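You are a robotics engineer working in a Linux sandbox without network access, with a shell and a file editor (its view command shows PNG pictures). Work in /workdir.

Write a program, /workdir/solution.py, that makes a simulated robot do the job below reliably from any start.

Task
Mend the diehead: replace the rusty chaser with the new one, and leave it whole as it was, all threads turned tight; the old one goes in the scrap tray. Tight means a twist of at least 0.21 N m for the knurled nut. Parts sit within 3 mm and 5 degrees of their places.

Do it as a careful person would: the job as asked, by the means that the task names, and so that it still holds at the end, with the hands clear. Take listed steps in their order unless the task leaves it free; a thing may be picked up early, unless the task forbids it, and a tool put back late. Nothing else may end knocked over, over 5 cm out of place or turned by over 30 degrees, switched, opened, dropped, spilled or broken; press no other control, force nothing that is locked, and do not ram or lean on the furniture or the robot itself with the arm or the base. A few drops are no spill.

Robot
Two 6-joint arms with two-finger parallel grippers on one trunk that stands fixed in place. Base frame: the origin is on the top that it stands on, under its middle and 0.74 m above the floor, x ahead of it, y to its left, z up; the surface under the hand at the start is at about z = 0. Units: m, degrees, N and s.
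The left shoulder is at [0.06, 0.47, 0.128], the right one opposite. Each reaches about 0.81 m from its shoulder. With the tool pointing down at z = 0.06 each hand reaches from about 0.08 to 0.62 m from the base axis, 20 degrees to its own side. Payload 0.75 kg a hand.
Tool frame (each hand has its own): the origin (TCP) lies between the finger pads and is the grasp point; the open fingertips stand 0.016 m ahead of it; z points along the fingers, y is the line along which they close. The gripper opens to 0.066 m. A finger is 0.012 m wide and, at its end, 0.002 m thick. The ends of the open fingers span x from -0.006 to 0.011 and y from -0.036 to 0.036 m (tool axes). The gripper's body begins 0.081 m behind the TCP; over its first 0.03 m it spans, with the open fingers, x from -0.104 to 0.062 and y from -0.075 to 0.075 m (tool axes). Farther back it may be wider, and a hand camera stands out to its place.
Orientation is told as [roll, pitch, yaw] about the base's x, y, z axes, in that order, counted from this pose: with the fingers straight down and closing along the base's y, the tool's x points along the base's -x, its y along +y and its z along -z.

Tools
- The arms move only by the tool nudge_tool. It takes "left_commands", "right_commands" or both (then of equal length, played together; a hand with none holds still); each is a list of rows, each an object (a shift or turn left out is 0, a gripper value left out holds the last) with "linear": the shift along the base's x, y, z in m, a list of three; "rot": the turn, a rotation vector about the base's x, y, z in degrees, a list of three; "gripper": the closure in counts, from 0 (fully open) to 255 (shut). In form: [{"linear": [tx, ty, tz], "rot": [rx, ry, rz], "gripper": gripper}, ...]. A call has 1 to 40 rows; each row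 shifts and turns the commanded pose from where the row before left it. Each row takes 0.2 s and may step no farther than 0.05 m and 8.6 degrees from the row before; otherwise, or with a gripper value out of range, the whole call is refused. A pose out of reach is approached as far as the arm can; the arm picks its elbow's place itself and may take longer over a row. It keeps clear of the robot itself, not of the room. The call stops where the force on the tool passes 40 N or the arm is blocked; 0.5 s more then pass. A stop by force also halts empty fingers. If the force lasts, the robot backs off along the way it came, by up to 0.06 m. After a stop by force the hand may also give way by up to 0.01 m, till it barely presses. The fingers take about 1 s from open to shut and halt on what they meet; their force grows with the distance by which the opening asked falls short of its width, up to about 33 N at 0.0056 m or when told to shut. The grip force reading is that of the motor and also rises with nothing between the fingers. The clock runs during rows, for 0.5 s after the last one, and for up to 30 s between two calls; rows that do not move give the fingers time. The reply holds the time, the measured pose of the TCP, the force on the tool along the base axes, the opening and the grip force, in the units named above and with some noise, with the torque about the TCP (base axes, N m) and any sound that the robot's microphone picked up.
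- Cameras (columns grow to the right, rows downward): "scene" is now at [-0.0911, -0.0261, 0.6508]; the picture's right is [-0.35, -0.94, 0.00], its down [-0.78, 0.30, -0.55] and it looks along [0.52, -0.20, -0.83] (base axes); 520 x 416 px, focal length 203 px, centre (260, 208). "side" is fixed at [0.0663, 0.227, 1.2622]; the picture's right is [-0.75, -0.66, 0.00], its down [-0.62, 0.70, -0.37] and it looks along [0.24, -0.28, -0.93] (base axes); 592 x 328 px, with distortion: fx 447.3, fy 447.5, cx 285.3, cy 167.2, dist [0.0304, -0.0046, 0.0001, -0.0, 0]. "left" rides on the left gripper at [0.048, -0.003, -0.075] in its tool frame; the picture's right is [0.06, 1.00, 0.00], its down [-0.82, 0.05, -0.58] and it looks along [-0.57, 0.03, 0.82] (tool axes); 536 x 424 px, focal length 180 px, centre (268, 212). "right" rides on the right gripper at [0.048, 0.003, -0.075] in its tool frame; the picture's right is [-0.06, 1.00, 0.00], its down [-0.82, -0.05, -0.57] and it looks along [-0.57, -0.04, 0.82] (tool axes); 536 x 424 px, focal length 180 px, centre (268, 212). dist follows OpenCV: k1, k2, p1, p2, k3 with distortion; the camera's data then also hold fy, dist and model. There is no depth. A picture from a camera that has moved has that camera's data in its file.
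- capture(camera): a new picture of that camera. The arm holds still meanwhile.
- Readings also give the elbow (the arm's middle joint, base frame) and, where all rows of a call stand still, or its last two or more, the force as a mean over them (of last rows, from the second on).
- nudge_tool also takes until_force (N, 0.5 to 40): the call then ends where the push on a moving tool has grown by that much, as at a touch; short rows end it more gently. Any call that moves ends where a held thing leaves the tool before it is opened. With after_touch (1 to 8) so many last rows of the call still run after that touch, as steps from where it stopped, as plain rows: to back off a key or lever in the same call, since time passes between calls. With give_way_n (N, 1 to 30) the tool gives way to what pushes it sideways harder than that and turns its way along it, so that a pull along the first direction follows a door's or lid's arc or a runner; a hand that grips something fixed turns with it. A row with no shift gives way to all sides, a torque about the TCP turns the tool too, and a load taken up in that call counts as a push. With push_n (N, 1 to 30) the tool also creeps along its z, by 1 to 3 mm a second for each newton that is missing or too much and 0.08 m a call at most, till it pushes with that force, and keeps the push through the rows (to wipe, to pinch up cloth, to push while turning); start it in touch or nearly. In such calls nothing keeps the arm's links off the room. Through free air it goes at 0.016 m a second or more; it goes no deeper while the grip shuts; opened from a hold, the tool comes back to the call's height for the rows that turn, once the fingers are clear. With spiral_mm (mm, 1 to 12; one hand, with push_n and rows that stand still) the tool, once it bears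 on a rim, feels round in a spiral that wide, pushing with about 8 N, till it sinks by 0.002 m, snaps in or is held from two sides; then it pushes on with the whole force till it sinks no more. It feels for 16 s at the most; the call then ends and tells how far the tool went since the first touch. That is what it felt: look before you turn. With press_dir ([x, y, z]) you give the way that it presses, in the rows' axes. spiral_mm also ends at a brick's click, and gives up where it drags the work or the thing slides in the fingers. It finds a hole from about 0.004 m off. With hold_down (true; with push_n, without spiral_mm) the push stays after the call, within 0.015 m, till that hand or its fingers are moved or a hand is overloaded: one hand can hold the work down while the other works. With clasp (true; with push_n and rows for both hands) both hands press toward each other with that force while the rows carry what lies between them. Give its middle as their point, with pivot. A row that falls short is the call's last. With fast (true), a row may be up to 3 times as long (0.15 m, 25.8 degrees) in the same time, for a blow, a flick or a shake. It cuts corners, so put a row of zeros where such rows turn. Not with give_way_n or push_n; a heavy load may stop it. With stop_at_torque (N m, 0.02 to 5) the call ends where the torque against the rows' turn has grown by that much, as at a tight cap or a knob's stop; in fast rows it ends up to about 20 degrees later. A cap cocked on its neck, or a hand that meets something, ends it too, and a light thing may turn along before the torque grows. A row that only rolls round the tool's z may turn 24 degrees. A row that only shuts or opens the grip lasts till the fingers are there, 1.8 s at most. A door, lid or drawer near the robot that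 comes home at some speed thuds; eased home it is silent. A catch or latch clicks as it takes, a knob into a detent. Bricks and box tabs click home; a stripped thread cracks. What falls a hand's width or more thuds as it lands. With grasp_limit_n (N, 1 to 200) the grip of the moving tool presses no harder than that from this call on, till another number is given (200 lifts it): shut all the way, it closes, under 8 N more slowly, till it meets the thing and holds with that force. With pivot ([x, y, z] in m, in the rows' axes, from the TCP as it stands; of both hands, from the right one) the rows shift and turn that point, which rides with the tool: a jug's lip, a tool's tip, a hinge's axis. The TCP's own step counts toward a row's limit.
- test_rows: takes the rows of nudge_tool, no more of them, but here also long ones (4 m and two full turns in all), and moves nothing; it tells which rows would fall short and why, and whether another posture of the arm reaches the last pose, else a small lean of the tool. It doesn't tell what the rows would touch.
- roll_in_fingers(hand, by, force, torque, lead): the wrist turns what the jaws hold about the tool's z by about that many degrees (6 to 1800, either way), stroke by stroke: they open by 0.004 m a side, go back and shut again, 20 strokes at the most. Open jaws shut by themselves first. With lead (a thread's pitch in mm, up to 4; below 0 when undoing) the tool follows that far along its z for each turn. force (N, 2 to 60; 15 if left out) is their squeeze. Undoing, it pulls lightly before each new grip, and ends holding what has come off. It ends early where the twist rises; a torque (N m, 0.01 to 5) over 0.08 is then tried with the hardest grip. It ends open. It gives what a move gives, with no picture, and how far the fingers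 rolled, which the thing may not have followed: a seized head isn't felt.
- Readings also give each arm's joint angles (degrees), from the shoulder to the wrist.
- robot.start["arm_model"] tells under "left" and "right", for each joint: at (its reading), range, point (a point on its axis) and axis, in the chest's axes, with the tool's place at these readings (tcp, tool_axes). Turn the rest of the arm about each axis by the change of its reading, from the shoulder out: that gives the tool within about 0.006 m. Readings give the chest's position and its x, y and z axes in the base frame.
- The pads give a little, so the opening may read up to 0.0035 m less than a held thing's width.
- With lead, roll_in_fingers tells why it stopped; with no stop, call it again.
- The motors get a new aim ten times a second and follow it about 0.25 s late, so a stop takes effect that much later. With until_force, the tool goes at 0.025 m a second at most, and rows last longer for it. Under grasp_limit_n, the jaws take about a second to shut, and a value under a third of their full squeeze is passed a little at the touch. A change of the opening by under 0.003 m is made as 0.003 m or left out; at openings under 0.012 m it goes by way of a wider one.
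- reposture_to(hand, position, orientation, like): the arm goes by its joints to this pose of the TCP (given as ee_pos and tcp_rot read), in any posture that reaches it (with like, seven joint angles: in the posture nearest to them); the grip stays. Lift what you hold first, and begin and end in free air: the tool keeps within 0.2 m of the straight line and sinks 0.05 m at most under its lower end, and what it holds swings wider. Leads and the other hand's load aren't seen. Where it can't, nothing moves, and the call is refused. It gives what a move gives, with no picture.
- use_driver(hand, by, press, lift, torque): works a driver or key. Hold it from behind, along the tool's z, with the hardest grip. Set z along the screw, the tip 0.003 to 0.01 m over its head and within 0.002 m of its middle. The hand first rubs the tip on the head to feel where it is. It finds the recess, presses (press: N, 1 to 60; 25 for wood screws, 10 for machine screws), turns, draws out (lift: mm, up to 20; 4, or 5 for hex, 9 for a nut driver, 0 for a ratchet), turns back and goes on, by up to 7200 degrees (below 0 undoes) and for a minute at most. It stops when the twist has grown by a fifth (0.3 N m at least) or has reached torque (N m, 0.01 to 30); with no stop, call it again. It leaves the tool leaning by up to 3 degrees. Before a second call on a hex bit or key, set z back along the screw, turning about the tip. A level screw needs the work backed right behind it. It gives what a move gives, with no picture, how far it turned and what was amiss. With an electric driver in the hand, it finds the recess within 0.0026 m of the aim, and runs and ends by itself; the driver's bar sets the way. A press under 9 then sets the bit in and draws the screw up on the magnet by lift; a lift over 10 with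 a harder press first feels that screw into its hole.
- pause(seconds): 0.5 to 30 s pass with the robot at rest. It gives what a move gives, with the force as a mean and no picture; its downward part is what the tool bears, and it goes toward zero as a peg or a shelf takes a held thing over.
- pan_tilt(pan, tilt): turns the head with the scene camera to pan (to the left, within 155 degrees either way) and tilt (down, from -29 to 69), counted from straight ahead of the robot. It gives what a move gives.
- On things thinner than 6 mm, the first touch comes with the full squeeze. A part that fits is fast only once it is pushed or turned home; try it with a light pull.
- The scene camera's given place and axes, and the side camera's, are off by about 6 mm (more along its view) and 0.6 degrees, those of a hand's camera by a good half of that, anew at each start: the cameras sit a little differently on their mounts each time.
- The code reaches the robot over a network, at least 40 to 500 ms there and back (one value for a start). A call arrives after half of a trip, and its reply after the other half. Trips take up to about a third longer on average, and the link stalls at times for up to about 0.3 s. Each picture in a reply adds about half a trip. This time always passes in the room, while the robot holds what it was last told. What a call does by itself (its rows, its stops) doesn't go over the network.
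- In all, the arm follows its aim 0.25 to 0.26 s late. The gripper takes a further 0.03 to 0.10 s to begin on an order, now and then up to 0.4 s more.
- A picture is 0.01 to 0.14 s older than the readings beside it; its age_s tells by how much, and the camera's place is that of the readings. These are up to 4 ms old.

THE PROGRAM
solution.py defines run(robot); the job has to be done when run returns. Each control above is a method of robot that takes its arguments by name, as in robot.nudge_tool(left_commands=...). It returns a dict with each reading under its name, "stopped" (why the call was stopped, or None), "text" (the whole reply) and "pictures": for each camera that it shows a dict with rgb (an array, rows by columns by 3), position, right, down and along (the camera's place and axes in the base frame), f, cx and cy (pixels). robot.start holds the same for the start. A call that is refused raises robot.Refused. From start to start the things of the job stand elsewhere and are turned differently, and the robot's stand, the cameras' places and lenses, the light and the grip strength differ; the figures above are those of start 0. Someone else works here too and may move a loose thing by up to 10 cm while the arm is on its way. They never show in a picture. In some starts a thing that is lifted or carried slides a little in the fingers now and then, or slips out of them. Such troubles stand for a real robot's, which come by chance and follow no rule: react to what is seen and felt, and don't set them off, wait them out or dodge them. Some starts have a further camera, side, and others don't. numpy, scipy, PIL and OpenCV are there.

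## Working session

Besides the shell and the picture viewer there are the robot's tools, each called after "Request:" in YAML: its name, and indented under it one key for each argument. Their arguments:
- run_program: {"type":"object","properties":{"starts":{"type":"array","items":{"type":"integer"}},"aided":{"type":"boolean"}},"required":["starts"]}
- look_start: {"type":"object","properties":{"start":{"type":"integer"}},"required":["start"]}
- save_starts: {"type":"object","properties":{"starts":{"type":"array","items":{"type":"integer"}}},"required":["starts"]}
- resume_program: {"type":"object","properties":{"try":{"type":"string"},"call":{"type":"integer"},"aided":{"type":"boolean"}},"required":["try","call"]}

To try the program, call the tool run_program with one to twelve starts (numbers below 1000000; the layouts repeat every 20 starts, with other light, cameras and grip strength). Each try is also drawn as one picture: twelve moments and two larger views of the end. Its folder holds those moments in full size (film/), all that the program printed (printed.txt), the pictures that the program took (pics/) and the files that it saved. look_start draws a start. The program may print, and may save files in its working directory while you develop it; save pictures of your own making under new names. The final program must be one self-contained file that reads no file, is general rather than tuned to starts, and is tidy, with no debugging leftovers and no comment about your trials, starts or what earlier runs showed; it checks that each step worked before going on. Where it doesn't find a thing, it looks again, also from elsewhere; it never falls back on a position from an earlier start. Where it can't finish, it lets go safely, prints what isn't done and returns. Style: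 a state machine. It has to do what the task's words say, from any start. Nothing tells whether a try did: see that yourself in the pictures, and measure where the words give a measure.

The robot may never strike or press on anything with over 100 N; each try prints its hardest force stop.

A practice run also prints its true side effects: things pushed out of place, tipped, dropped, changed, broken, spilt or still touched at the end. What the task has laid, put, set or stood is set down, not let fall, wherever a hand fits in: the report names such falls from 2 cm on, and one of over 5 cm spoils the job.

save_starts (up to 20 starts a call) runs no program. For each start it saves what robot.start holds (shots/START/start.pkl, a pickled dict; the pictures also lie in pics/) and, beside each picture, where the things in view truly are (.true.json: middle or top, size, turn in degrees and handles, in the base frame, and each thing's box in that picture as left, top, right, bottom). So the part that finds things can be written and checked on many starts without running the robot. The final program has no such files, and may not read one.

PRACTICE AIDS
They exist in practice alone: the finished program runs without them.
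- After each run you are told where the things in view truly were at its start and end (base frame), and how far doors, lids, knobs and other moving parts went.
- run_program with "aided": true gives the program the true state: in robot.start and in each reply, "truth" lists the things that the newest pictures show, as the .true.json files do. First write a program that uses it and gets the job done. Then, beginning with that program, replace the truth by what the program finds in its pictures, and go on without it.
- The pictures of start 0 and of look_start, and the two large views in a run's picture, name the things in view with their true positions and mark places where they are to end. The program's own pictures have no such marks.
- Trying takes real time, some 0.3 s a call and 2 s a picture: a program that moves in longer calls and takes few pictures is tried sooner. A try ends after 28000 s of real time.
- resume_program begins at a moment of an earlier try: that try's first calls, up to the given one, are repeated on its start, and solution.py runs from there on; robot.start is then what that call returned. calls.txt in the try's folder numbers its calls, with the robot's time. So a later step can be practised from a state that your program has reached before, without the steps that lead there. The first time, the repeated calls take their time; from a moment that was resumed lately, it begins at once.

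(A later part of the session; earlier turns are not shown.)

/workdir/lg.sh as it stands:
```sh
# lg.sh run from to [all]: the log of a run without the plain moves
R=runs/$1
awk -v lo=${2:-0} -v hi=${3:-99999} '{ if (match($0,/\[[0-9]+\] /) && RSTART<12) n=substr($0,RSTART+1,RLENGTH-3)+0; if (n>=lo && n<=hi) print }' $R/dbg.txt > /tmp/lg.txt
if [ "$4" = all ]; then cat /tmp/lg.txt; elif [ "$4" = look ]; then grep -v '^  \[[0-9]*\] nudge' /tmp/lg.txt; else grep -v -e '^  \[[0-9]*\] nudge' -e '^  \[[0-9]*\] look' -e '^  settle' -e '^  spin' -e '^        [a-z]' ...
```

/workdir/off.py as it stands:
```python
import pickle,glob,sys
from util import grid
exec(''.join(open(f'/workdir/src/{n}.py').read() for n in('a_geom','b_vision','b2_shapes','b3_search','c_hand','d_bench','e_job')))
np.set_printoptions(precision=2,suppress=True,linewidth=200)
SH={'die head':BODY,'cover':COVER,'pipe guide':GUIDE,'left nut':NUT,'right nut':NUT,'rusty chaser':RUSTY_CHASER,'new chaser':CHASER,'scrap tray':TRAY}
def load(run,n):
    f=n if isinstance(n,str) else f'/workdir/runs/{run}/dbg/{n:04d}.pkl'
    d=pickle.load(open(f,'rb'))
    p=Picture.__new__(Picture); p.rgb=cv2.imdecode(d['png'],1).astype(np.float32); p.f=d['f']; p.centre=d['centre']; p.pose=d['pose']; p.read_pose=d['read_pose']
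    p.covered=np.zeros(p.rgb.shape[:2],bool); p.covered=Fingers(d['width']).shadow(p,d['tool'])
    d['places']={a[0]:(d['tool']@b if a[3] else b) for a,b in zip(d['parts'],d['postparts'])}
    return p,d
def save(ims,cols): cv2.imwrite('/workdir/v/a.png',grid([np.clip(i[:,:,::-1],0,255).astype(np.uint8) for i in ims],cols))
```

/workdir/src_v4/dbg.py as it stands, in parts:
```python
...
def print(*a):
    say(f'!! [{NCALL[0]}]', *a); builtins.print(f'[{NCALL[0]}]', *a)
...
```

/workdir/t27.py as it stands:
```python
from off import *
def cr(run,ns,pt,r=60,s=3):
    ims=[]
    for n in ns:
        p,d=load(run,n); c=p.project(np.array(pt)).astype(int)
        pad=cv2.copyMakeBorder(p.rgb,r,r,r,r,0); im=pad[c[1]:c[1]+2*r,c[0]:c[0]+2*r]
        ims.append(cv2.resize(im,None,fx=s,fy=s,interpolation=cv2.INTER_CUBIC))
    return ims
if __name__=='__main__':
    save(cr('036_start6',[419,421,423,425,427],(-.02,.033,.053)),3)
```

Request:
run_program:
  starts: [310,311,312]
  aided: true

```text
start 310: the program ran to its end; ended at 1344 s after 665 calls; force stops 0; side effects: none; picture: runs/040_start310/film.png
truly, at the start (base frame, m): chaser middle [0.331, 0.009, 0.045], turned -45.0 degrees; chaser middle [0.331, 0.057, 0.045], turned 45.0 degrees; new chaser middle [0.424, 0.14, 0.015], turned 45.0 degrees; chaser middle [0.283, 0.009, 0.045], turned -135.0 degrees; die head cover middle [0.307, 0.033, 0.07], turned -90.0 degrees; pipe guide middle [0.307, 0.033, 0.077], turned -90.0 degrees; knurled nut middle [0.307, 0.078, 0.086], turned -90.0 degrees; knurled nut middle [0.307, -0.012, 0.086], turned -90.0 degrees; rusty chaser middle [0.283, 0.057, 0.045], turned 135.0 degrees; scrap tray top [0.329, -0.146, 0.004], turned -96.0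 degrees; stop rod middle [0.374, 0.25, 0.059], turned -90.0 degrees; taper shank middle [0.287, 0.29, 0.047], turned -90.0 degrees; sun gear spindle middle [0.374, 0.33, 0.058], turned -90.0 degrees; scrap tray middle [0.329, -0.146, 0.015], turned -96.0 degrees; planet pin middle [0.2, 0.235, 0.036], turned -90.0 degrees; planet pin middle [0.2, 0.282, 0.036], turned -90.0 degrees
truly, at the end (base frame, m): chaser middle [0.331, 0.009, 0.045], turned -45.0 degrees; new chaser middle [0.283, 0.057, 0.045], turned 135.0 degrees; die head cover middle [0.307, 0.033, 0.07], turned -90.0 degrees; pipe guide middle [0.307, 0.033, 0.077], turned -90.0 degrees; knurled nut middle [0.307, 0.078, 0.086], turned -178.0 degrees; knurled nut middle [0.307, -0.012, 0.086], turned -19.0 degrees; rusty chaser middle [0.329, -0.144, 0.019], turned 84.0 degrees; scrap tray top [0.329, -0.146, 0.004], turned -96.0 degrees; blue ringed tap middle [0.287, -0.344, 0.064], turned -90.0 degrees; red ringed tap middle [0.222, -0.344, 0.054], turned -90.0 degrees; yellow ringed tap middle [0.352, -0.344, 0.049], turned -90.0 degrees; planet pin middle [0.2, 0.329, 0.036], turned -90.0 degrees; taper shank middle [0.287, 0.29, 0.047], turned -90.0 degrees; rod buffer middle [0.2, 0.382, 0.023], turned -90.0 degrees; planet pin middle [0.2, 0.282, 0.036], turned -90.0 degrees; sun gear spindle middle [0.374, 0.33, 0.058], turned -90.0 degrees
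[492] The left nut is tight at 0.42 N m.
[625] The right nut is tight at 0.43 N m.
[665] Done: the new chaser is in, the die head is whole and the rusty chaser is in the scrap tray.
[665] END None t=1344 cpu=29

start 311: the program ran to its end; ended at 2017 s after 886 calls; force stops 1, the hardest at 58 N; side effects: none; picture: runs/040_start311/film.png
truly, at the start (base frame, m): chaser middle [0.331, 0.009, 0.045], turned -45.0 degrees; chaser middle [0.331, 0.057, 0.045], turned 45.0 degrees; new chaser middle [0.189, 0.129, 0.015], turned 34.0 degrees; die head cover middle [0.307, 0.033, 0.07], turned -90.0 degrees; pipe guide middle [0.307, 0.033, 0.077], turned -90.0 degrees; knurled nut middle [0.307, 0.078, 0.086], turned -90.0 degrees; knurled nut middle [0.307, -0.012, 0.086], turned -90.0 degrees; rusty chaser middle [0.283, 0.057, 0.045], turned 135.0 degrees; scrap tray top [0.361, -0.146, 0.004], turned -89.0 degrees; stop rod middle [0.374, 0.25, 0.059], turned -90.0 degrees; scrap tray middle [0.361, -0.146, 0.015], turned -89.0 degrees; taper shank middle [0.287, 0.29, 0.047], turned -90.0 degrees; planet pin middle [0.2, 0.235, 0.036], turned -90.0 degrees; planet pin middle [0.2, 0.282, 0.036], turned -90.0 degrees; sun gear spindle middle [0.374, 0.33, 0.058], turned -90.0 degrees; green banded die middle [0.369, -0.26, 0.009], turned -90.0 degrees
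truly, at the end (base frame, m): chaser middle [0.331, 0.009, 0.045], turned -45.0 degrees; chaser middle [0.331, 0.057, 0.045], turned 45.0 degrees; new chaser middle [0.189, 0.129, 0.015], turned 34.0 degrees; chaser middle [0.283, 0.009, 0.045], turned -135.0 degrees; die head cover middle [-0.018, 0.16, 0.011], turned -90.0 degrees; pipe guide middle [0.1, 0.16, 0.014], turned -90.0 degrees; knurled nut middle [0.307, 0.152, 0.02], turned -14.0 degrees; knurled nut middle [0.241, -0.158, 0.02], turned -12.0 degrees; rusty chaser middle [0.155, 0.359, 0.013], turned 101.0 degrees; scrap tray top [0.361, -0.146, 0.004], turned -89.0 degrees; blue ringed tap middle [0.287, -0.344, 0.064], turned -90.0 degrees; red ringed tap middle [0.222, -0.344, 0.054], turned -90.0 degrees; planet pin middle [0.2, 0.329, 0.036], turned -90.0 degrees; taper shank middle [0.287, 0.29, 0.047], turned -90.0 degrees; yellow ringed tap middle [0.352, -0.344, 0.049], turned -90.0 degrees; rod buffer middle [0.2, 0.382, 0.023], turned -90.0 degrees
[62] remove_guide: the left hand was stopped: stopped in row 6 (left hand): the held thing left the tool; the commanded pose is now the measured one
[64] LOST pipe guide last [ 0. -0.] [([0.0, 0.0, 77.0], -90.0, 0)]
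[310] scrap_rusty_chaser: the right hand was stopped: stopped in row 2 (right hand): the held thing left the tool; the commanded pose is now the measured one
[312] LOST rusty chaser last [-24.  22.] [([-24.0, 23.0, 75.0], 135.0, 0)]
[424] scrap_rusty_chaser: the left hand was stopped: stopped in row 6 (left hand): the held thing left the tool; the commanded pose is now the measured one
[426] LOST rusty chaser last [-199.  217.] [([-15.0, 27.0, 77.0], 118.0, 73)]
[485] scrap_rusty_chaser: the left hand doesn't get to its place
[485] LOST rusty chaser last [-166.  322.] [([-152.0, 326.0, 13.0], 101.0, 67)]
[544] scrap_rusty_chaser: the left hand doesn't get to its place
[544] LOST rusty chaser last [-166.  324.] [([-152.0, 326.0, 13.0], 101.0, 67)]
[603] scrap_rusty_chaser: the left hand doesn't get to its place
[603] LOST rusty chaser last [-167.  323.] [([-152.0, 326.0, 13.0], 101.0, 67)]
[663] scrap_rusty_chaser: the left hand doesn't get to its place
[663] LOST rusty chaser last [-167.  324.] [([-152.0, 326.0, 13.0], 101.0, 67)]
[722] scrap_rusty_chaser: the left hand doesn't get to its place
[722] LOST rusty chaser last [-167.  324.] [([-152.0, 326.0, 13.0], 101.0, 67)]
[759] scrap_rusty_chaser: the left hand was stopped: stopped in row 2 (left hand): the force on the tool passed its limit at 58 N (the readings are from after the stop); the commanded pose is now the measured one
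[759] LOST rusty chaser last [-167.  323.] [([-152.0, 326.0, 13.0], 101.0, 67)]
[819] scrap_rusty_chaser: the left hand doesn't get to its place
[819] LOST rusty chaser last [-167.  324.] [([-152.0, 326.0, 13.0], 101.0, 67)]
[880] scrap_rusty_chaser: the left hand doesn't get to its place
[886] Not done: the cover isn't fitted to the mended die head.
[886] Not done: the pipe guide isn't fitted to the mended die head.
[886] Not done: the left nut isn't fitted to the mended die head.
[886] Not done: the right nut isn't fitted to the mended die head.
[886] Not done: the rusty chaser isn't in the scrap tray.
[886] Not done: the new chaser isn't fitted to the mended die head.
[886] END None t=2017 cpu=669

start 312: the program ran to its end; ended at 2173 s after 863 calls; force stops 1, the hardest at 40 N; side effects: none; picture: runs/040_start312/film.png
truly, at the start (base frame, m): chaser middle [0.381, -0.041, 0.045], turned -45.0 degrees; new chaser middle [0.219, 0.0, 0.015], turned -55.0 degrees; die head cover middle [0.357, -0.017, 0.07], turned -90.0 degrees; pipe guide middle [0.357, -0.017, 0.077], turned -90.0 degrees; knurled nut middle [0.357, 0.028, 0.086], turned -90.0 degrees; knurled nut middle [0.357, -0.062, 0.086], turned -90.0 degrees; scrap tray top [0.408, -0.18, 0.004], turned -82.0 degrees; stop rod middle [0.424, 0.2, 0.059], turned -90.0 degrees; taper shank middle [0.337, 0.24, 0.047], turned -90.0 degrees; planet pin middle [0.25, 0.185, 0.036], turned -90.0 degrees; planet pin middle [0.25, 0.232, 0.036], turned -90.0 degrees; sun gear spindle middle [0.424, 0.28, 0.058], turned -90.0 degrees; planet pin middle [0.25, 0.279, 0.036], turned -90.0 degrees; rod buffer middle [0.25, 0.332, 0.023], turned -90.0 degrees; scrap tray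 middle [0.408, -0.18, 0.015], turned -82.0 degrees; blue banded die middle [0.27, -0.31, 0.011], turned -90.0 degrees
truly, at the end (base frame, m): chaser middle [0.381, -0.041, 0.045], turned -45.0 degrees; new chaser middle [0.333, 0.008, 0.045], turned 135.0 degrees; die head cover middle [0.357, -0.017, 0.07], turned 90.0 degrees; pipe guide middle [0.357, -0.018, 0.077], turned -90.0 degrees; knurled nut middle [0.357, 0.028, 0.086], turned 34.0 degrees; knurled nut middle [0.357, -0.062, 0.086], turned 98.0 degrees; rusty chaser middle [0.407, -0.179, 0.019], turned 98.0 degrees; scrap tray top [0.408, -0.18, 0.004], turned -82.0 degrees; red ringed tap middle [0.272, -0.394, 0.054], turned -90.0 degrees; blue ringed tap middle [0.337, -0.394, 0.064], turned -90.0 degrees; rod buffer middle [0.25, 0.332, 0.023], turned -90.0 degrees; thrust collar middle [0.25, 0.388, 0.016], turned -90.0 degrees; flanged bush middle [0.25, 0.446, 0.021], turned -90.0 degrees; blue banded die middle [0.27, -0.31, 0.011], turned -90.0 degrees; planet pin middle [0.25, 0.232, 0.036], turned -90.0 degrees; yellow ringed tap middle [0.402, -0.394, 0.049], turned -90.0 degrees
[279] remove_cover: the right hand was stopped: stopped in row 8 (right hand): the held thing left the tool; the commanded pose is now the measured one
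[281] LOST cover last [-201. -102.] [([-1.0, -1.0, 92.0], -90.0, 0)]
[311] remove_cover: the fingers didn't close on the cover
[313] LOST cover last [-136.  -71.] [([-223.0, -49.0, 11.0], -91.0, 0)]
[527] fit_nuts: the left nut isn't where it was
[527] LOST left nut last [ 0. 45.] [([0.0, 45.0, 86.0], -94.0, 0), ([-179.0, -147.0, 20.0], 19.0, 0)]
[708] The left nut is tight at 0.42 N m.
[811] The right nut is tight at 0.43 N m.
[863] Done: the new chaser is in, the die head is whole and the rusty chaser is in the scrap tray.
[863] END None t=2173 cpu=129
```

```bash
cd /workdir && W=190 sh lg.sh 040_start312 276 350; echo ....; W=190 sh lg.sh 040_start312 303 313 all
```

```text
       held cover slide [-0.3 -0.2  0.3] [ 0.1 -0.8  0.2] | err [-0. -0. -0.] Tyaw -90.0 Ttilt 0
  * [278] spot cover base [  52. -160.] yaw -0
  STOP [279] stopped in row 8 (right hand): the held thing left the tool; the commanded pose is now the measured one [-0.3, -1.3, -0.8] [0.03, -0.07, 0.05]
!! [279] remove_cover: the right hand was stopped: stopped in row 8 (right hand): the held thing left the tool; the commanded pose is now the measured one
CK 281 lost cover
!! [281] LOST cover last [-201. -102.] [([-1.0, -1.0, 92.0], -90.0, 0)]
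  * [292] survey red cpu 25.4 n=3 [-135.  -71.   14.] t3 s0.98 f0.88 o1.0; [-135.  -72.   11.] t0 s0.97 f0.88 o1.0; [-135.  -72.   14.] t4 s0.97 f0.87 o1.0; [32. 52. 55.] t137 s-0.09 f-0.43 
  * [302] survey red cpu 7.1 n=1 [-136.  -71.   13.] t3 s1.57 f0.90 o1.0;
  * [302] examine True cover mid [-136.  -71.   13.] tilt 3 z [0.03 0.04 1.  ] x [ 0.74  0.67 -0.05] seated False | err [-1.  0.  2.] Tyaw -91.0 Ttilt 0
  * [302] seek cover mid [-136.  -71.   13.] tilt 3 z [0.03 0.04 1.  ] x [ 0.74  0.67 -0.05] seated False | err [-1.  0.  2.] Tyaw -91.0 Ttilt 0
  * [304] plan_rescue right grip 1 slant 3 -> place [-289. -147.    0.] tilt 0 slant 0
!! [311] remove_cover: the fingers didn't close on the cover
CK 313 lost cover
!! [313] LOST cover last [-136.  -71.] [([-223.0, -49.0, 11.0], -91.0, 0)]
  * [324] survey red cpu 32.0 n=3 [-224.  -49.   12.] t1 s0.94 f0.85 o1.0; [-223.  -48.   12.] t1 s0.95 f0.85 o1.0; [-226.  -50.   11.] t1 s0.91 f0.85 o1.0; [-14. -10.  76.] t64 s-0.45 f-0.2
  * [334] survey red cpu 2.5 n=1 [-225.  -49.   12.] t2 s1.59 f0.89 o1.0;
  * [336] sight cover True 127/132 | err [-3.  1. -0.] Tyaw -91.0 Ttilt 0
  * [338] sight cover True 130/132 | err [-0.  0. -0.] Tyaw -91.0 Ttilt 0
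  * [338] confirm cover True [-223.5  -48.5]
  * [338] examine True cover mid [-224.  -48.   10.] tilt 0 z [0. 0. 1.] x [-1.    0.01  0.  ] seated False | err [-0.  0. -0.] Tyaw -91.0 Ttilt 0
  * [338] seek cover mid [-224.  -48.   10.] tilt 0 z [0. 0. 1.] x [-1.    0.01  0.  ] seated False | err [-0.  0. -0.] Tyaw -91.0 Ttilt 0
  * [338] locate cover
CK 338 remove_cover t=908.8 cpu=111
CK 338 find_rusty_chaser t=908.8 cpu=111
CK 340 scrap_rusty_chaser t=913.7 cpu=111
  * [343] sight rusty chaser True 86/86 | err [-0.  0.  0.] Tyaw 135.0 Ttilt 0
  * [346] sight rusty chaser True 86/86 | err [-0.  0.  0.] Tyaw 135.0 Ttilt 0
  * [350] hold rusty chaser right [ 1.9  0.  35.1] [0. 0.] w=0.0133 g=33.0 q=[ 61.  44.  54.  -1.  82. 106.]
....
  [303] nudge 20  t=794.5 r [0.2581, -0.364, 0.2432] [-1.5, -1.5, 29.2] F[0.3, -0.4, -1.4] M[-0.03, 0.0, 0.0] w=0.066 g=0.1
  * [304] plan_rescue right grip 1 slant 3 -> place [-289. -147.    0.] tilt 0 slant 0
  [305] nudge 11  t=800.1 r [0.2237, -0.0802, 0.1374] [-1.2, 1.6, 42.0] F[-1.2, -2.7, -1.3] M[-0.07, 0.02, 0.01] w=0.066 g=0.1
  [306] nudge 5  t=802.0 r [0.224, -0.0814, 0.0655] [-1.2, 1.0, 42.8] F[0.0, 0.2, 1.4] M[-0.12, 0.06, -0.01] w=0.066 g=0.0
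  [307] look r [-133.  -69.   65.] d [-0.1 -0.6 -0.2] [-0.1  0.  -0.1] diehe:34/56
  [308] nudge 2  t=804.1 r [0.2227, -0.0797, 0.049] [-0.8, 1.4, 42.6] F[0.6, -0.1, 0.7] M[-0.1, 0.0, 0.02] w=0.066 g=0.1
  settle 1 [-0.4  0.7 -0.6] [ 0.2  0.3 -0. ]
  [309] nudge 6  t=806.3 r [0.2231, -0.0807, 0.0252] [-1.3, 1.6, 42.5] F[0.9, 0.4, 1.7] M[-0.07, 0.06, -0.02] w=0.066 g=0.0
  settle 0 [ 0.2 -0.4  0.6] [-0.4  0.1 -0.2]
  [310] nudge 1  t=807.5 r [0.224, -0.0817, 0.025] [-1.8, 1.5, 42.4] F[-0.1, -1.2, -0.3] M[0.12, -0.02, -0.01] w=0.066 g=0.2
  [311] nudge 1  t=809.4 r [0.2239, -0.0817, 0.025] [-1.8, 1.6, 42.4] F[-1.1, -0.3, -1.4] M[0.03, -0.04, 0.03] w=0.0 g=25.7
!! [311] remove_cover: the fingers didn't close on the cover
  [312] nudge 1  t=810.5 r [0.2244, -0.0817, 0.025] [-1.9, 1.4, 42.3] F[1.3, 1.2, -0.1] M[-0.02, 0.06, -0.05] w=0.0 g=26.1
  [313] nudge 1  t=811.9 r [0.2243, -0.0825, 0.0257] [-2.1, 1.6, 42.2] F[-1.1, -2.1, -0.2] M[0.06, -0.01, -0.02] w=0.014 g=0.0
CK 313 lost cover
!! [313] LOST cover last [-136.  -71.] [([-223.0, -49.0, 11.0], -91.0, 0)]
```

```bash
cd /workdir && grep STOP runs/040_start312/dbg.txt | cut -c1-170; W=170 sh lg.sh 040_start312 505 532 look
```

```text
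  STOP [241] stopped in row 35 (right hand): the force on the tool passed its limit at 40 N (the readings are from after the stop); the commanded pose is now the measured
  STOP [279] stopped in row 8 (right hand): the held thing left the tool; the commanded pose is now the measured one [-0.3, -1.3, -0.8] [0.03, -0.07, 0.05]
  STOP [702] stopped in row 22 (left hand): the torque grew by the amount asked; the commanded pose is now the measured one [-0.5, 0.1, 0.4] [0.02, 0.02, -0.25]
  STOP [797] stopped in row 21 (right hand): the torque grew by the amount asked; the commanded pose is now the measured one [0.0, 0.8, 6.5] [-0.05, 0.08, -0.13]
  spin -287/-287 drift [-0.6 -0.1  2.9] lean [ 0.4 -0.3] twist 0.01
  [507] look l [ -2.  46. 104.] d [ 0.1 -0.2  0. ] [ 0. -0.  0.] diehe:11/14 cover:52/52 leftn:39/40
        left nut [ 0.  45.  68.1]  yaw -0.0 | err [0. 0. 0.] Tyaw 133.0 Ttilt 0
  * [507] sight left nut True 39/40 | err [0. 0. 0.] Tyaw 133.0 Ttilt 0
  settle 2 [-0.   0.8 -0.7] [-0.6 -0.5 -0.1]
  spin 286/286 drift [-1.  -1.  -1.8] lean [ 0.6 -0.9] twist 0.07
  spin -286/-286 drift [-0.2 -2.2  3.6] lean [ 0.7 -1.1] twist 0.01
  [516] look l [ -2.  44. 101.] d [-0.1  0.  -0.1] [0. 0. 0.] diehe:9/10 cover:51/51 leftn:38/40
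        left nut [ 0. 45. 67.]  yaw -0.0 | err [ 0.  0. -0.] Tyaw -154.0 Ttilt 0
  * [516] sight left nut True 38/40 | err [ 0.  0. -0.] Tyaw -154.0 Ttilt 0
  settle 4 [ 0.4 -0.6 -0.7] [0.  0.4 0.1]
  spin 286/286 drift [-0.1 -0.1 -1.1] lean [-0.1 -0.3] twist 0.05
  spin -285/-286 drift [-44.6 -17.6  -2.4] lean [-2.   0.6] twist -0.24
  [527] look l [-45.  27.  97.] d [-0.2 -1.  -0. ] [-0.1  0.  -0.2] diehe:31/32 cover:68/80 leftn:7/9
        left nut [ 0.  45.  65.8]  yaw -0.0 | err [ 0.  0. -0.] Tyaw -94.0 Ttilt 0
  * [527] sight left nut False 0/0 | err [0. 0. 1.] Tyaw -94.0 Ttilt 0
!! [527] fit_nuts: the left nut isn't where it was
CK 527 lost left nut
!! [527] LOST left nut last [ 0. 45.] [([0.0, 45.0, 86.0], -94.0, 0), ([-179.0, -147.0, 20.0], 19.0, 0)]
  [530] look l [-20.  68. 149.] d [-0.3  0.3 -0.3] [ 0.  -0.1 -0.1] diehe:54/56 cover:86/100 leftn:40/40
        left nut [ 0.  45.  66.1]  yaw -0.0 | err [0. 0. 0.] Tyaw -95.0 Ttilt 0
  * [530] sits left nut True
  * [530] seek left nut mid [ 0. 45. 86.] tilt 0 z [0. 0. 1.] x [1. 0. 0.] seated True | err [0. 0. 0.] Tyaw -95.0 Ttilt 0
  * [530] locate left nut
CK 530 fit_nuts t=1360.0 cpu=119
  [532] look l [  0.  46. 141.] d [-0.3  0.1  0.2] [-0.1 -0.1 -0. ] diehe:43/53 cover:81/90 leftn:40/40
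        left nut [ 0.  45.  67.4]  yaw -0.0 | err [0. 0. 1.] Tyaw -95.0 Ttilt 0
  * [532] sight left nut True 40/40 | err [0. 0. 1.] Tyaw -95.0 Ttilt 0
```

```bash
cd /workdir && W=200 sh lg.sh 040_start312 517 527 all; echo; W=200 sh lg.sh 040_start312 233 247 all
```

```text
  [517] nudge 2  t=1326.1 l [0.3521, 0.0186, 0.1043] [-4.9, -0.2, 84.3] F[-3.2, 5.2, -1.1] M[-0.08, -0.03, -0.01] w=0.0484 g=0.1
  [518] nudge 2  t=1327.6 l [0.3555, 0.0187, 0.106] [-5.0, 0.2, 84.4] F[1.2, -1.8, 0.5] M[0.07, 0.07, 0.03] w=0.0484 g=0.0
  [519] nudge 2  t=1329.0 l [0.3526, 0.0157, 0.1034] [-4.1, -0.1, 84.3] F[-2.6, 4.8, -0.9] M[-0.05, -0.06, 0.01] w=0.0484 g=0.1
  [520] nudge 2  t=1330.3 l [0.354, 0.0175, 0.1024] [-4.1, -0.4, 84.7] F[3.6, -3.3, 1.0] M[0.03, 0.1, 0.01] w=0.0484 g=0.1
  settle 4 [ 0.4 -0.6 -0.7] [0.  0.4 0.1]
  [521] nudge 1  t=1331.5 l [0.3543, 0.0184, 0.1018] [-4.2, -0.6, 84.7] F[1.5, -0.8, 0.0] M[-0.06, 0.0, 0.04] w=0.0484 g=0.1
  [522] nudge 1  t=1333.1 l [0.3535, 0.0181, 0.1011] [-4.2, -0.7, 84.6] F[3.0, -3.1, -0.4] M[0.09, -0.09, 0.04] w=0.0281 g=32.9
  [523] nudge 39 {'stop_at_torque': 0.15} t=1341.8 l [0.3534, 0.018, 0.1] [-1.3, 4.2, 158.3] F[3.4, -4.2, -2.8] M[0.03, -0.09, 0.05] w=0.0281 g=32.9
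  spin 286/286 drift [-0.1 -0.1 -1.1] lean [-0.1 -0.3] twist 0.05
  [524] nudge 1  t=1343.0 l [0.3534, 0.018, 0.1] [-1.3, 4.2, 158.3] F[4.8, -6.9, 0.9] M[0.13, -0.02, 0.03] w=0.0281 g=33.3
  [525] nudge 1  t=1344.4 l [0.3532, 0.0182, 0.0999] [-1.3, 4.1, 158.3] F[1.5, -3.0, -0.2] M[-0.07, -0.06, 0.0] w=0.0481 g=0.0
  [526] nudge 37  t=1352.7 l [0.3082, 0.0003, 0.097] [-2.4, -0.7, 78.8] F[-16.4, 5.9, -1.7] M[0.17, 0.07, -0.23] w=0.0458 g=0.2
  spin -285/-286 drift [-44.6 -17.6  -2.4] lean [-2.   0.6] twist -0.24
  [527] look l [-45.  27.  97.] d [-0.2 -1.  -0. ] [-0.1  0.  -0.2] diehe:31/32 cover:68/80 leftn:7/9
        left nut [ 0.  45.  65.8]  yaw -0.0 | err [ 0.  0. -0.] Tyaw -94.0 Ttilt 0
  * [527] sight left nut False 0/0 | err [0. 0. 1.] Tyaw -94.0 Ttilt 0
!! [527] fit_nuts: the left nut isn't where it was
CK 527 lost left nut
!! [527] LOST left nut last [ 0. 45.] [([0.0, 45.0, 86.0], -94.0, 0), ([-179.0, -147.0, 20.0], 19.0, 0)]

  [233] nudge 1  t=605.6 r [0.3566, -0.0585, 0.1083] [2.1, 0.2, -88.2] F[-0.1, -0.1, -0.2] M[0.01, -0.07, 0.0] w=0.0286 g=33.1
  * [233] hold right nut right [ 0.2  0.  35.7] [-0.  0.] w=0.0286 g=33.1 q=[ 55.  31.  68.  -2.  80. 143.]
  [234] nudge 37  t=614.0 r [0.356, -0.0581, 0.1091] [0.7, 1.6, -161.7] F[-2.5, -3.6, 4.5] M[0.07, 0.04, -0.04] w=0.0286 g=33.3
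  spin -286/-286 drift [-0.6  0.4  0.8] lean [-0.1 -0.5] twist -0.04
  [235] nudge 1  t=615.2 r [0.356, -0.0581, 0.1092] [0.7, 1.6, -161.7] F[-2.8, -2.1, -6.6] M[0.28, -0.09, -0.01] w=0.0286 g=32.9
  [236] nudge 1  t=616.5 r [0.3569, -0.0577, 0.1136] [0.8, 1.7, -161.7] F[-2.0, -2.6, -1.1] M[0.12, -0.01, 0.02] w=0.0476 g=0.1
  [237] nudge 37  t=625.0 r [0.3571, -0.0583, 0.1107] [1.8, -0.2, -88.2] F[2.1, 1.7, 0.0] M[0.01, 0.03, -0.05] w=0.0476 g=0.2
  spin 286/286 drift [ 0.2 -0.6 -2.9] lean [-0.1 -0.4] twist -0.05
  [238] look r [  1. -45. 110.] d [0.  0.1 0. ] [-0.  0. -0.] diehe:11/15 cover:54/54 right:38/40
        right nut [  0.  -45.   72.7]  yaw -0.0 | err [ 0.  0. -0.] Tyaw 110.0 Ttilt 0
  * [238] sight right nut True 38/40 | err [ 0.  0. -0.] Tyaw 110.0 Ttilt 0
  settle 0 [0.6 0.1 1.2] [-0.4  0.1  0. ]
  [239] nudge 1  t=627.0 r [0.3567, -0.0588, 0.1107] [1.7, -0.3, -88.2] F[-1.5, -0.9, -1.3] M[0.05, 0.02, -0.01] w=0.0476 g=0.1
  [240] nudge 1  t=628.7 r [0.3565, -0.0587, 0.1116] [1.6, -0.3, -88.1] F[-1.1, -2.0, 0.2] M[0.03, -0.07, -0.01] w=0.0286 g=33.0
  * [240] hold right nut right [ 0.7  0.  38.1] [-0.5  0. ] w=0.0286 g=33.0 q=[ 55.  31.  67.  -1.  81. 143.]
  [241] nudge 37  t=636.6 r [0.3579, -0.0576, 0.1137] [0.4, 1.8, 174.6] F[-1.2, -1.5, -0.7] M[0.05, 0.05, 0.0] w=0.0286 g=32.9
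  STOP [241] stopped in row 35 (right hand): the force on the tool passed its limit at 40 N (the readings are from after the stop); the commanded pose is now the measured one [-1.2, -1.5, -0.7] [0.05,
  spin -263/-286 drift [1.4 1.1 2.1] lean [-0.1 -0.8] twist -0.00
  [242] nudge 6  t=638.8 r [0.3577, -0.0573, 0.1138] [0.3, 1.8, 175.0] F[0.7, 2.1, -2.3] M[0.02, -0.03, -0.02] w=0.0286 g=33.1
  * [242] dip [  1.7 -44.5  74.9][-0.1 -0.7][0.7, 2.1, -2.3]
  [243] nudge 7  t=641.1 r [0.3577, -0.057, 0.1164] [0.2, 1.8, 175.0] F[1.3, 2.6, -2.6] M[0.01, -0.07, 0.03] w=0.0286 g=33.0
  * [243] dip [  1.8 -44.1  77.5][-0.1 -0.7][1.3, 2.6, -2.6]
  [244] nudge 5  t=643.1 r [0.3574, -0.0577, 0.1227] [0.6, 1.6, 175.0] F[0.3, 0.8, -3.4] M[0.07, -0.03, -0.02] w=0.0286 g=32.6
  [245] nudge 3  t=644.6 r [0.3579, -0.0572, 0.1268] [0.5, 1.6, 174.9] F[0.9, 0.8, -3.5] M[0.05, -0.07, 0.01] w=0.0286 g=32.9
  [246] look r [  2. -44. 126.] d [ 0.4 -0.3 -0. ] [-0.   0.1  0. ] diehe:51/54 cover:70/83 right:24/24
       held right nut slide [ 0.5  0.1 -0.7] [ 0.   1.5 -0. ] | err [ 2. -1.  2.] Tyaw 19.0 Ttilt 2
  * [247] spot right nut base [ 164. -160.] yaw -97
```

```bash
cd /workdir && W=190 sh lg.sh 040_start311 308 452 | grep -v "seek\|^CK"; W=170 sh lg.sh 040_start311 450 462 all; W=190 sh lg.sh 040_start311 486 890 | grep "plan_rescue"; W=170 sh lg.sh 040_start311 756 759 all
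```

```text
  STOP [310] stopped in row 2 (right hand): the held thing left the tool; the commanded pose is now the measured one [2.9, 6.3, 1.4] [-0.08, 0.02, 0.0]
!! [310] scrap_rusty_chaser: the right hand was stopped: stopped in row 2 (right hand): the held thing left the tool; the commanded pose is now the measured one
!! [312] LOST rusty chaser last [-24.  22.] [([-24.0, 23.0, 75.0], 135.0, 0)]
  * [316] sits rusty chaser False
  * [326] survey rust cpu 48.1 n=0 [-15.  25.  54.] t87 s1.05 f0.80 o0.4; [-15.  25.  54.] t80 s1.04 f0.80 o0.4; [-15.  24.  55.] t80 s1.02 f0.78 o0.4; [-11. 211.  15.] t180 s-0.06 f-0.18 o0
  * [337] survey rust cpu 60.6 n=0 [-14.  28.  54.] t112 s0.94 f0.73 o0.4; [-14.  23.  55.] t57 s1.04 f0.78 o0.4; [-16.  23.  57.] t99 s0.97 f0.76 o0.2; [18. 62. 14.] t26 s-0.28 f-0.10 o0.8;
  * [348] survey rust cpu 40.5 n=0 [-16.  26.  54.] t87 s0.71 f0.57 o0.4; [-15.  25.  55.] t69 s0.73 f0.54 o0.4; [-15.  25.  54.] t81 s0.73 f0.56 o0.4; [-329.  123.   20.] t87 s-0.03 f-0.09 
  * [358] survey rust cpu 52.5 n=0 [-16.  26.  54.] t85 s0.86 f0.72 o0.4; [-16.  26.  54.] t83 s0.86 f0.73 o0.4; [-16.  26.  54.] t83 s0.85 f0.74 o0.4; [-14.  16.  54.] t91 s0.60 f0.53 o0.2;
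  * [368] survey rust cpu 53.1 n=0 [-15.  25.  54.] t59 s0.71 f0.61 o0.2; [-15.  25.  54.] t56 s0.74 f0.62 o0.2; [-17.  27.  54.] t58 s0.69 f0.56 o0.2; [246. 159.  15.] t179 s0.06 f0.17 o0.2
  * [378] survey rust cpu 49.0 n=1 [-14.  25.  54.] t75 s1.06 f0.80 o0.4; [-16.  24.  58.] t85 s1.04 f0.75 o0.6; [-15.  24.  58.] t45 s1.05 f0.74 o0.4; [-20. 204.  18.] t90 s-0.06 f-0.18 o0.
  * [388] survey rust cpu 38.9 n=0 [-15.  25.  54.] t82 s1.09 f0.79 o0.4; [-15.  26.  55.] t79 s1.06 f0.77 o0.4; [-16.  25.  58.] t56 s1.02 f0.70 o0.4; [-22.  21.  62.] t61 s0.87 f0.56 o0.4;
  * [388] examine False rusty chaser mid [-16.  24.  58.] tilt 85 z [0.94 0.33 0.09] x [-0.33  0.8   0.5 ] seated False | err [-2.  0.  5.] Tyaw 111.0 Ttilt 71
  * [399] survey rust cpu 60.8 n=0 [-14.  28.  55.] t113 s0.95 f0.73 o0.4; [-15.  25.  56.] t49 s1.00 f0.73 o0.4; [-14.  23.  56.] t59 s1.03 f0.79 o0.4; [13. 63. 12.] t161 s-0.27 f-0.12 o0.4
  * [410] survey rust cpu 20.0 n=1 [-15.  25.  55.] t57 s1.55 f0.71 o0.4; [-17.  25.  57.] t35 s1.40 f0.69 o0.6;
  * [410] examine True rusty chaser mid [-17.  25.  57.] tilt 35 z [0.54 0.21 0.82] x [-0.47  0.88  0.08] seated False | err [-3.  1.  4.] Tyaw 111.0 Ttilt 71
  * [412] plan_rescue left grip 2 slant 12 -> place [-199.  216.    0.] tilt 0 slant 24
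  * [419] hold rusty chaser left [-4.2 -0.  24.1] [23.4  0. ] w=0.035 g=32.8 q=[  57.   32.   75.    7.   80. -100.]
  STOP [424] stopped in row 6 (left hand): the held thing left the tool; the commanded pose is now the measured one [0.9, 0.3, 1.6] [0.09, 0.02, 0.09]
!! [424] scrap_rusty_chaser: the left hand was stopped: stopped in row 6 (left hand): the held thing left the tool; the commanded pose is now the measured one
!! [426] LOST rusty chaser last [-199.  217.] [([-15.0, 27.0, 77.0], 118.0, 73)]
  * [437] survey rust cpu 11.7 n=2 [-153.  330.    8.] t90 s0.61 f0.73 o1.0; [-152.  329.    8.] t90 s0.60 f0.73 o0.6; [-311.  112.   36.] t170 s-0.07 f-0.13 o1.0; [-312.  159.   23.] t173 s
  [450] nudge 2  t=1225.6 l [0.1862, 0.4167, 0.1308] [-2.3, 2.6, -123.5] F[0.4, -0.2, 1.9] M[0.04, 0.11, -0.01] w=0.066 g=0.1
  [451] look l [-125.  378.  130.] d [-0. -0.  0.] [-0. -0.  0.] diehe:0/0
  [452] nudge 2  t=1226.9 l [0.1861, 0.4168, 0.1434] [-1.1, 2.7, -123.4] F[1.0, 1.1, -1.7] M[-0.07, -0.13, 0.0] w=0.066 g=0.1
  [453] nudge 17  t=1231.0 l [0.2164, 0.3588, 0.1375] [-4.1, -0.2, 167.8] F[-0.6, 0.8, -0.3] M[0.06, 0.1, 0.02] w=0.066 g=0.1
  [454] nudge 2  t=1232.0 l [0.213, 0.36, 0.1353] [-2.7, 0.8, 167.3] F[2.0, -1.5, 0.3] M[0.12, 0.04, -0.05] w=0.066 g=0.1
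  [455] look l [-99. 322. 135.] d [-0.  0. -0.] [0. 0. 0.] diehe:1/1
  * [455] survey rust cpu 3.1 n=2 [-152.  326.    8.] t89 s1.13 f0.81 o0.8; [-152.  327.    8.] t87 s1.13 f0.81 o0.8;
  * [455] examine True rusty chaser mid [-152.  326.    8.] tilt 89 z [0.97 0.25 0.02] x [-0.25  0.97 -0.02] seated False | err [ 0.  0. -5.] Tyaw 101.0 Ttilt 67
  * [455] seek rusty chaser mid [-152.  326.    8.] tilt 89 z [0.97 0.25 0.02] x [-0.25  0.97 -0.02] seated False | err [ 0.  0. -5.] Tyaw 101.0 Ttilt 67
  [456] nudge 2  t=1239.3 l [0.2127, 0.3604, 0.1409] [-2.7, 0.9, 167.4] F[0.2, -0.8, -2.1] M[-0.02, -0.12, -0.02] w=0.066 g=0.1
  [457] nudge 22  t=1244.4 l [0.252, 0.3658, 0.2381] [3.2, 0.8, -30.7] F[-0.8, 0.1, -1.6] M[-0.04, -0.13, 0.02] w=0.066 g=0.0
  * [458] plan_rescue left grip 2 slant 7 -> place [-214.  220.    7.] tilt 90 slant 6
  [459] nudge 10  t=1247.8 l [0.169, 0.3647, 0.1447] [0.0, -10.2, 11.3] F[0.8, -0.7, 3.0] M[0.06, 0.07, 0.04] w=0.0521 g=0.0
  [460] nudge 6  t=1249.3 l [0.1684, 0.3642, 0.0842] [1.3, -9.6, 10.7] F[-0.1, -0.2, 2.5] M[0.11, 0.1, 0.03] w=0.0518 g=0.0
     >> left hand out of reach, approached as far as the arm can: row 4 (row 4: the arm would meet the robot's body; short by 0.007 m and 0.0 degrees)
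  [461] look l [-147.  327.   83.] d [ 0.  -0.1  0.1] [-0.1 -0.  -0. ] diehe:2/2
  [462] nudge 3  t=1250.5 l [0.1684, 0.3643, 0.084] [1.3, -9.6, 10.7] F[-0.3, 0.0, 2.9] M[0.08, 0.12, 0.06] w=0.0518 g=0.1
     >> left hand out of reach, approached as far as the arm can: row 1 (row 1: the arm would meet the robot's body; short by 0.018 m and 0.0 degrees)
  * [517] plan_rescue left grip 2 slant 6 -> place [-214.  220.    7.] tilt 90 slant 6
  * [576] plan_rescue left grip 2 slant 10 -> place [-220.  236.    7.] tilt 90 slant 12
  * [636] plan_rescue left grip 2 slant 4 -> place [-244.  228.    7.] tilt 90 slant 6
  * [695] plan_rescue left grip 2 slant 28 -> place [-244.  228.    7.] tilt 90 slant 30
  * [753] plan_rescue left grip 3 slant 11 -> place [-227.  197.    7.] tilt 90 slant 12
  * [792] plan_rescue left grip 2 slant 15 -> place [-214.  220.    7.] tilt 90 slant 18
  * [851] plan_rescue left grip 3 slant 4 -> place [-227.  227.    7.] tilt 90 slant 0
  [756] look l [-154.  325.   60.] d [-0. -0.  0.] [-0. -0.  0.] diehe:0/0
  [757] nudge 2  t=1789.6 l [0.1634, 0.3639, 0.0489] [-4.9, -12.1, 99.5] F[-0.9, 0.0, 0.8] M[0.07, 0.06, 0.05] w=0.0459 g=0.0
  settle 1 [ 0.6  0.9 -1. ] [-0.2 -0.1 -0.3]
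  [758] nudge 6  t=1791.4 l [0.1627, 0.3616, 0.0286] [-5.0, -12.2, 100.4] F[-8.4, 5.4, 26.6] M[0.12, -0.43, 0.11] w=0.0453 g=0.1
  [759] nudge 2  t=1792.5 l [0.1625, 0.3614, 0.0286] [-5.0, -12.0, 100.5] F[-2.1, 0.8, 11.3] M[-0.08, -0.34, -0.01] w=0.0459 g=0.0
  STOP [759] stopped in row 2 (left hand): the force on the tool passed its limit at 58 N (the readings are from after the stop); the commanded pose is now the measured o
!! [759] scrap_rusty_chaser: the left hand was stopped: stopped in row 2 (left hand): the force on the tool passed its limit at 58 N (the readings are from after the stop
CK 759 lost rusty chaser
!! [759] LOST rusty chaser last [-167.  323.] [([-152.0, 326.0, 13.0], 101.0, 67)]
```

```bash
cd /workdir && python3 - <<'E'
from t27 import *
ns=[n for n in range(438,460) if glob.glob(f'runs/040_start311/dbg/{n:04d}.pkl')]; print(ns)
save(cr('040_start311',ns[-6:],(-.152,.326,.013),r=100,s=2),3)
E
```

```text
[440, 444, 448, 451, 455]
```

View /workdir/v/a.png

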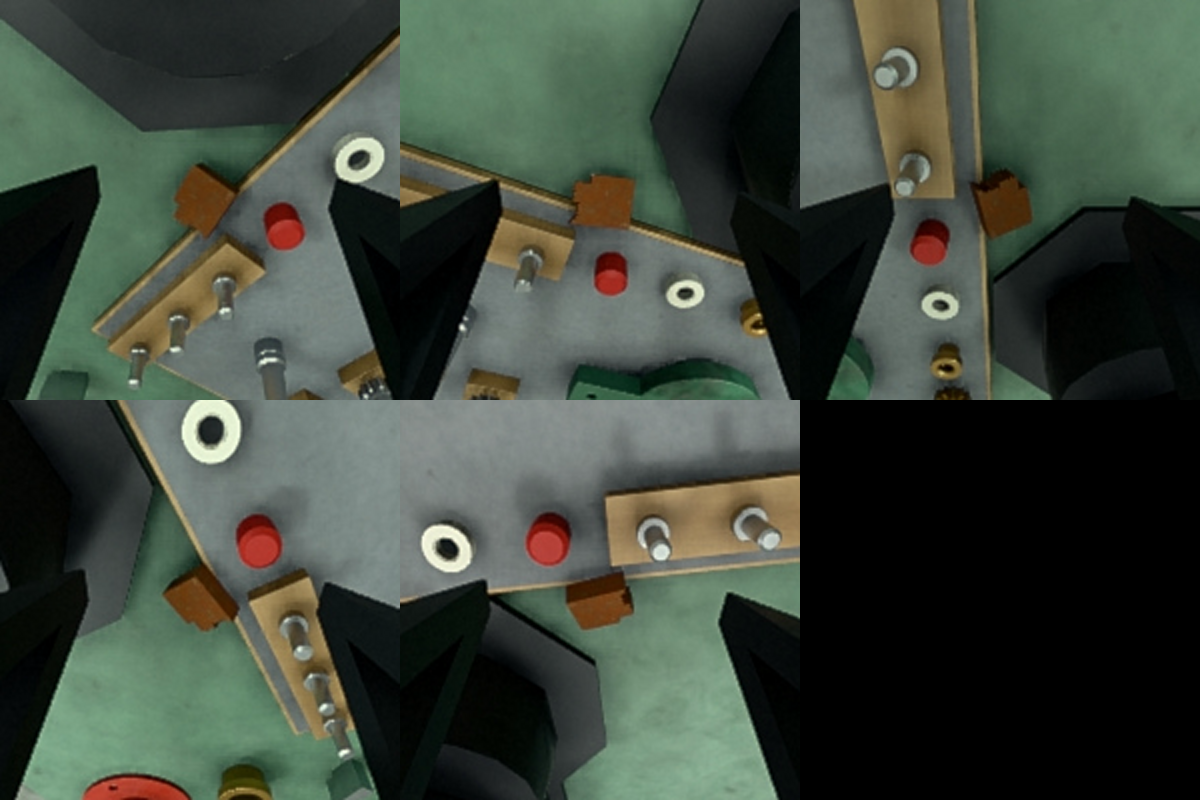

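```bash
cd /workdir && ls && wc -l src/*.py && cat mk.sh && cat ed.py
```

```text
D.pkl
__pycache__
an1.py
an2.py
an3.py
an4.py
ckl.py
crop.py
ed.py
fr.py
lg.sh
mk.sh
off.py
pics
raw.py
refit.py
resume.txt
runs
shots
show.py
solution.py
solution_038.py
solution_039.py
solution_baseline_033.py
src
src_old
src_v1
src_v2
src_v3
src_v4
start0
stress_036.txt
stress_old.txt
t1.py
t10.py
t11.py
t12.py
t13.py
t14.py
t15.py
t16.py
t17.py
t18.py
t19.py
t2.py
t20.py
t21.py
t22.py
t23.py
t24.py
t25.py
t26.py
t27.py
t28.py
t29.py
t3.py
t30.py
t31.py
t32.py
t33.py
t34.py
t35.py
t36.py
t37.py
t4.py
t5.py
t6.py
t7.py
t8.py
t9.py
tri.py
util.py
v
vis0.py
vis1.py
   146 src/a_geom.py
   128 src/b2_shapes.py
   110 src/b3_search.py
   331 src/b_vision.py
   366 src/c_hand.py
   547 src/d_bench.py
   192 src/dbg.py
   224 src/e_job.py
  2044 total
# mk.sh [final]
if [ "$1" = final ]; then cat src/a_geom.py src/b_vision.py src/b2_shapes.py src/b3_search.py src/c_hand.py src/d_bench.py src/e_job.py > solution.py
else cat src/a_geom.py src/b_vision.py src/b2_shapes.py src/b3_search.py src/c_hand.py src/d_bench.py src/e_job.py src/dbg.py > solution.py; fi
python3 -m py_compile solution.py; python3 -m pyflakes solution.py 2>/dev/null | head
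def sub(f,a,b,n=1):
    f='/workdir/src/'+f+'.py'; s=open(f).read(); assert a in s,(f,a); open(f,'w').write(s.replace(a,b,n))
def between(f,a,b,new):
    f='/workdir/src/'+f+'.py'; s=open(f).read(); i=s.index(a); j=s.index(b,i); open(f,'w').write(s[:i]+new+s[j:])
```

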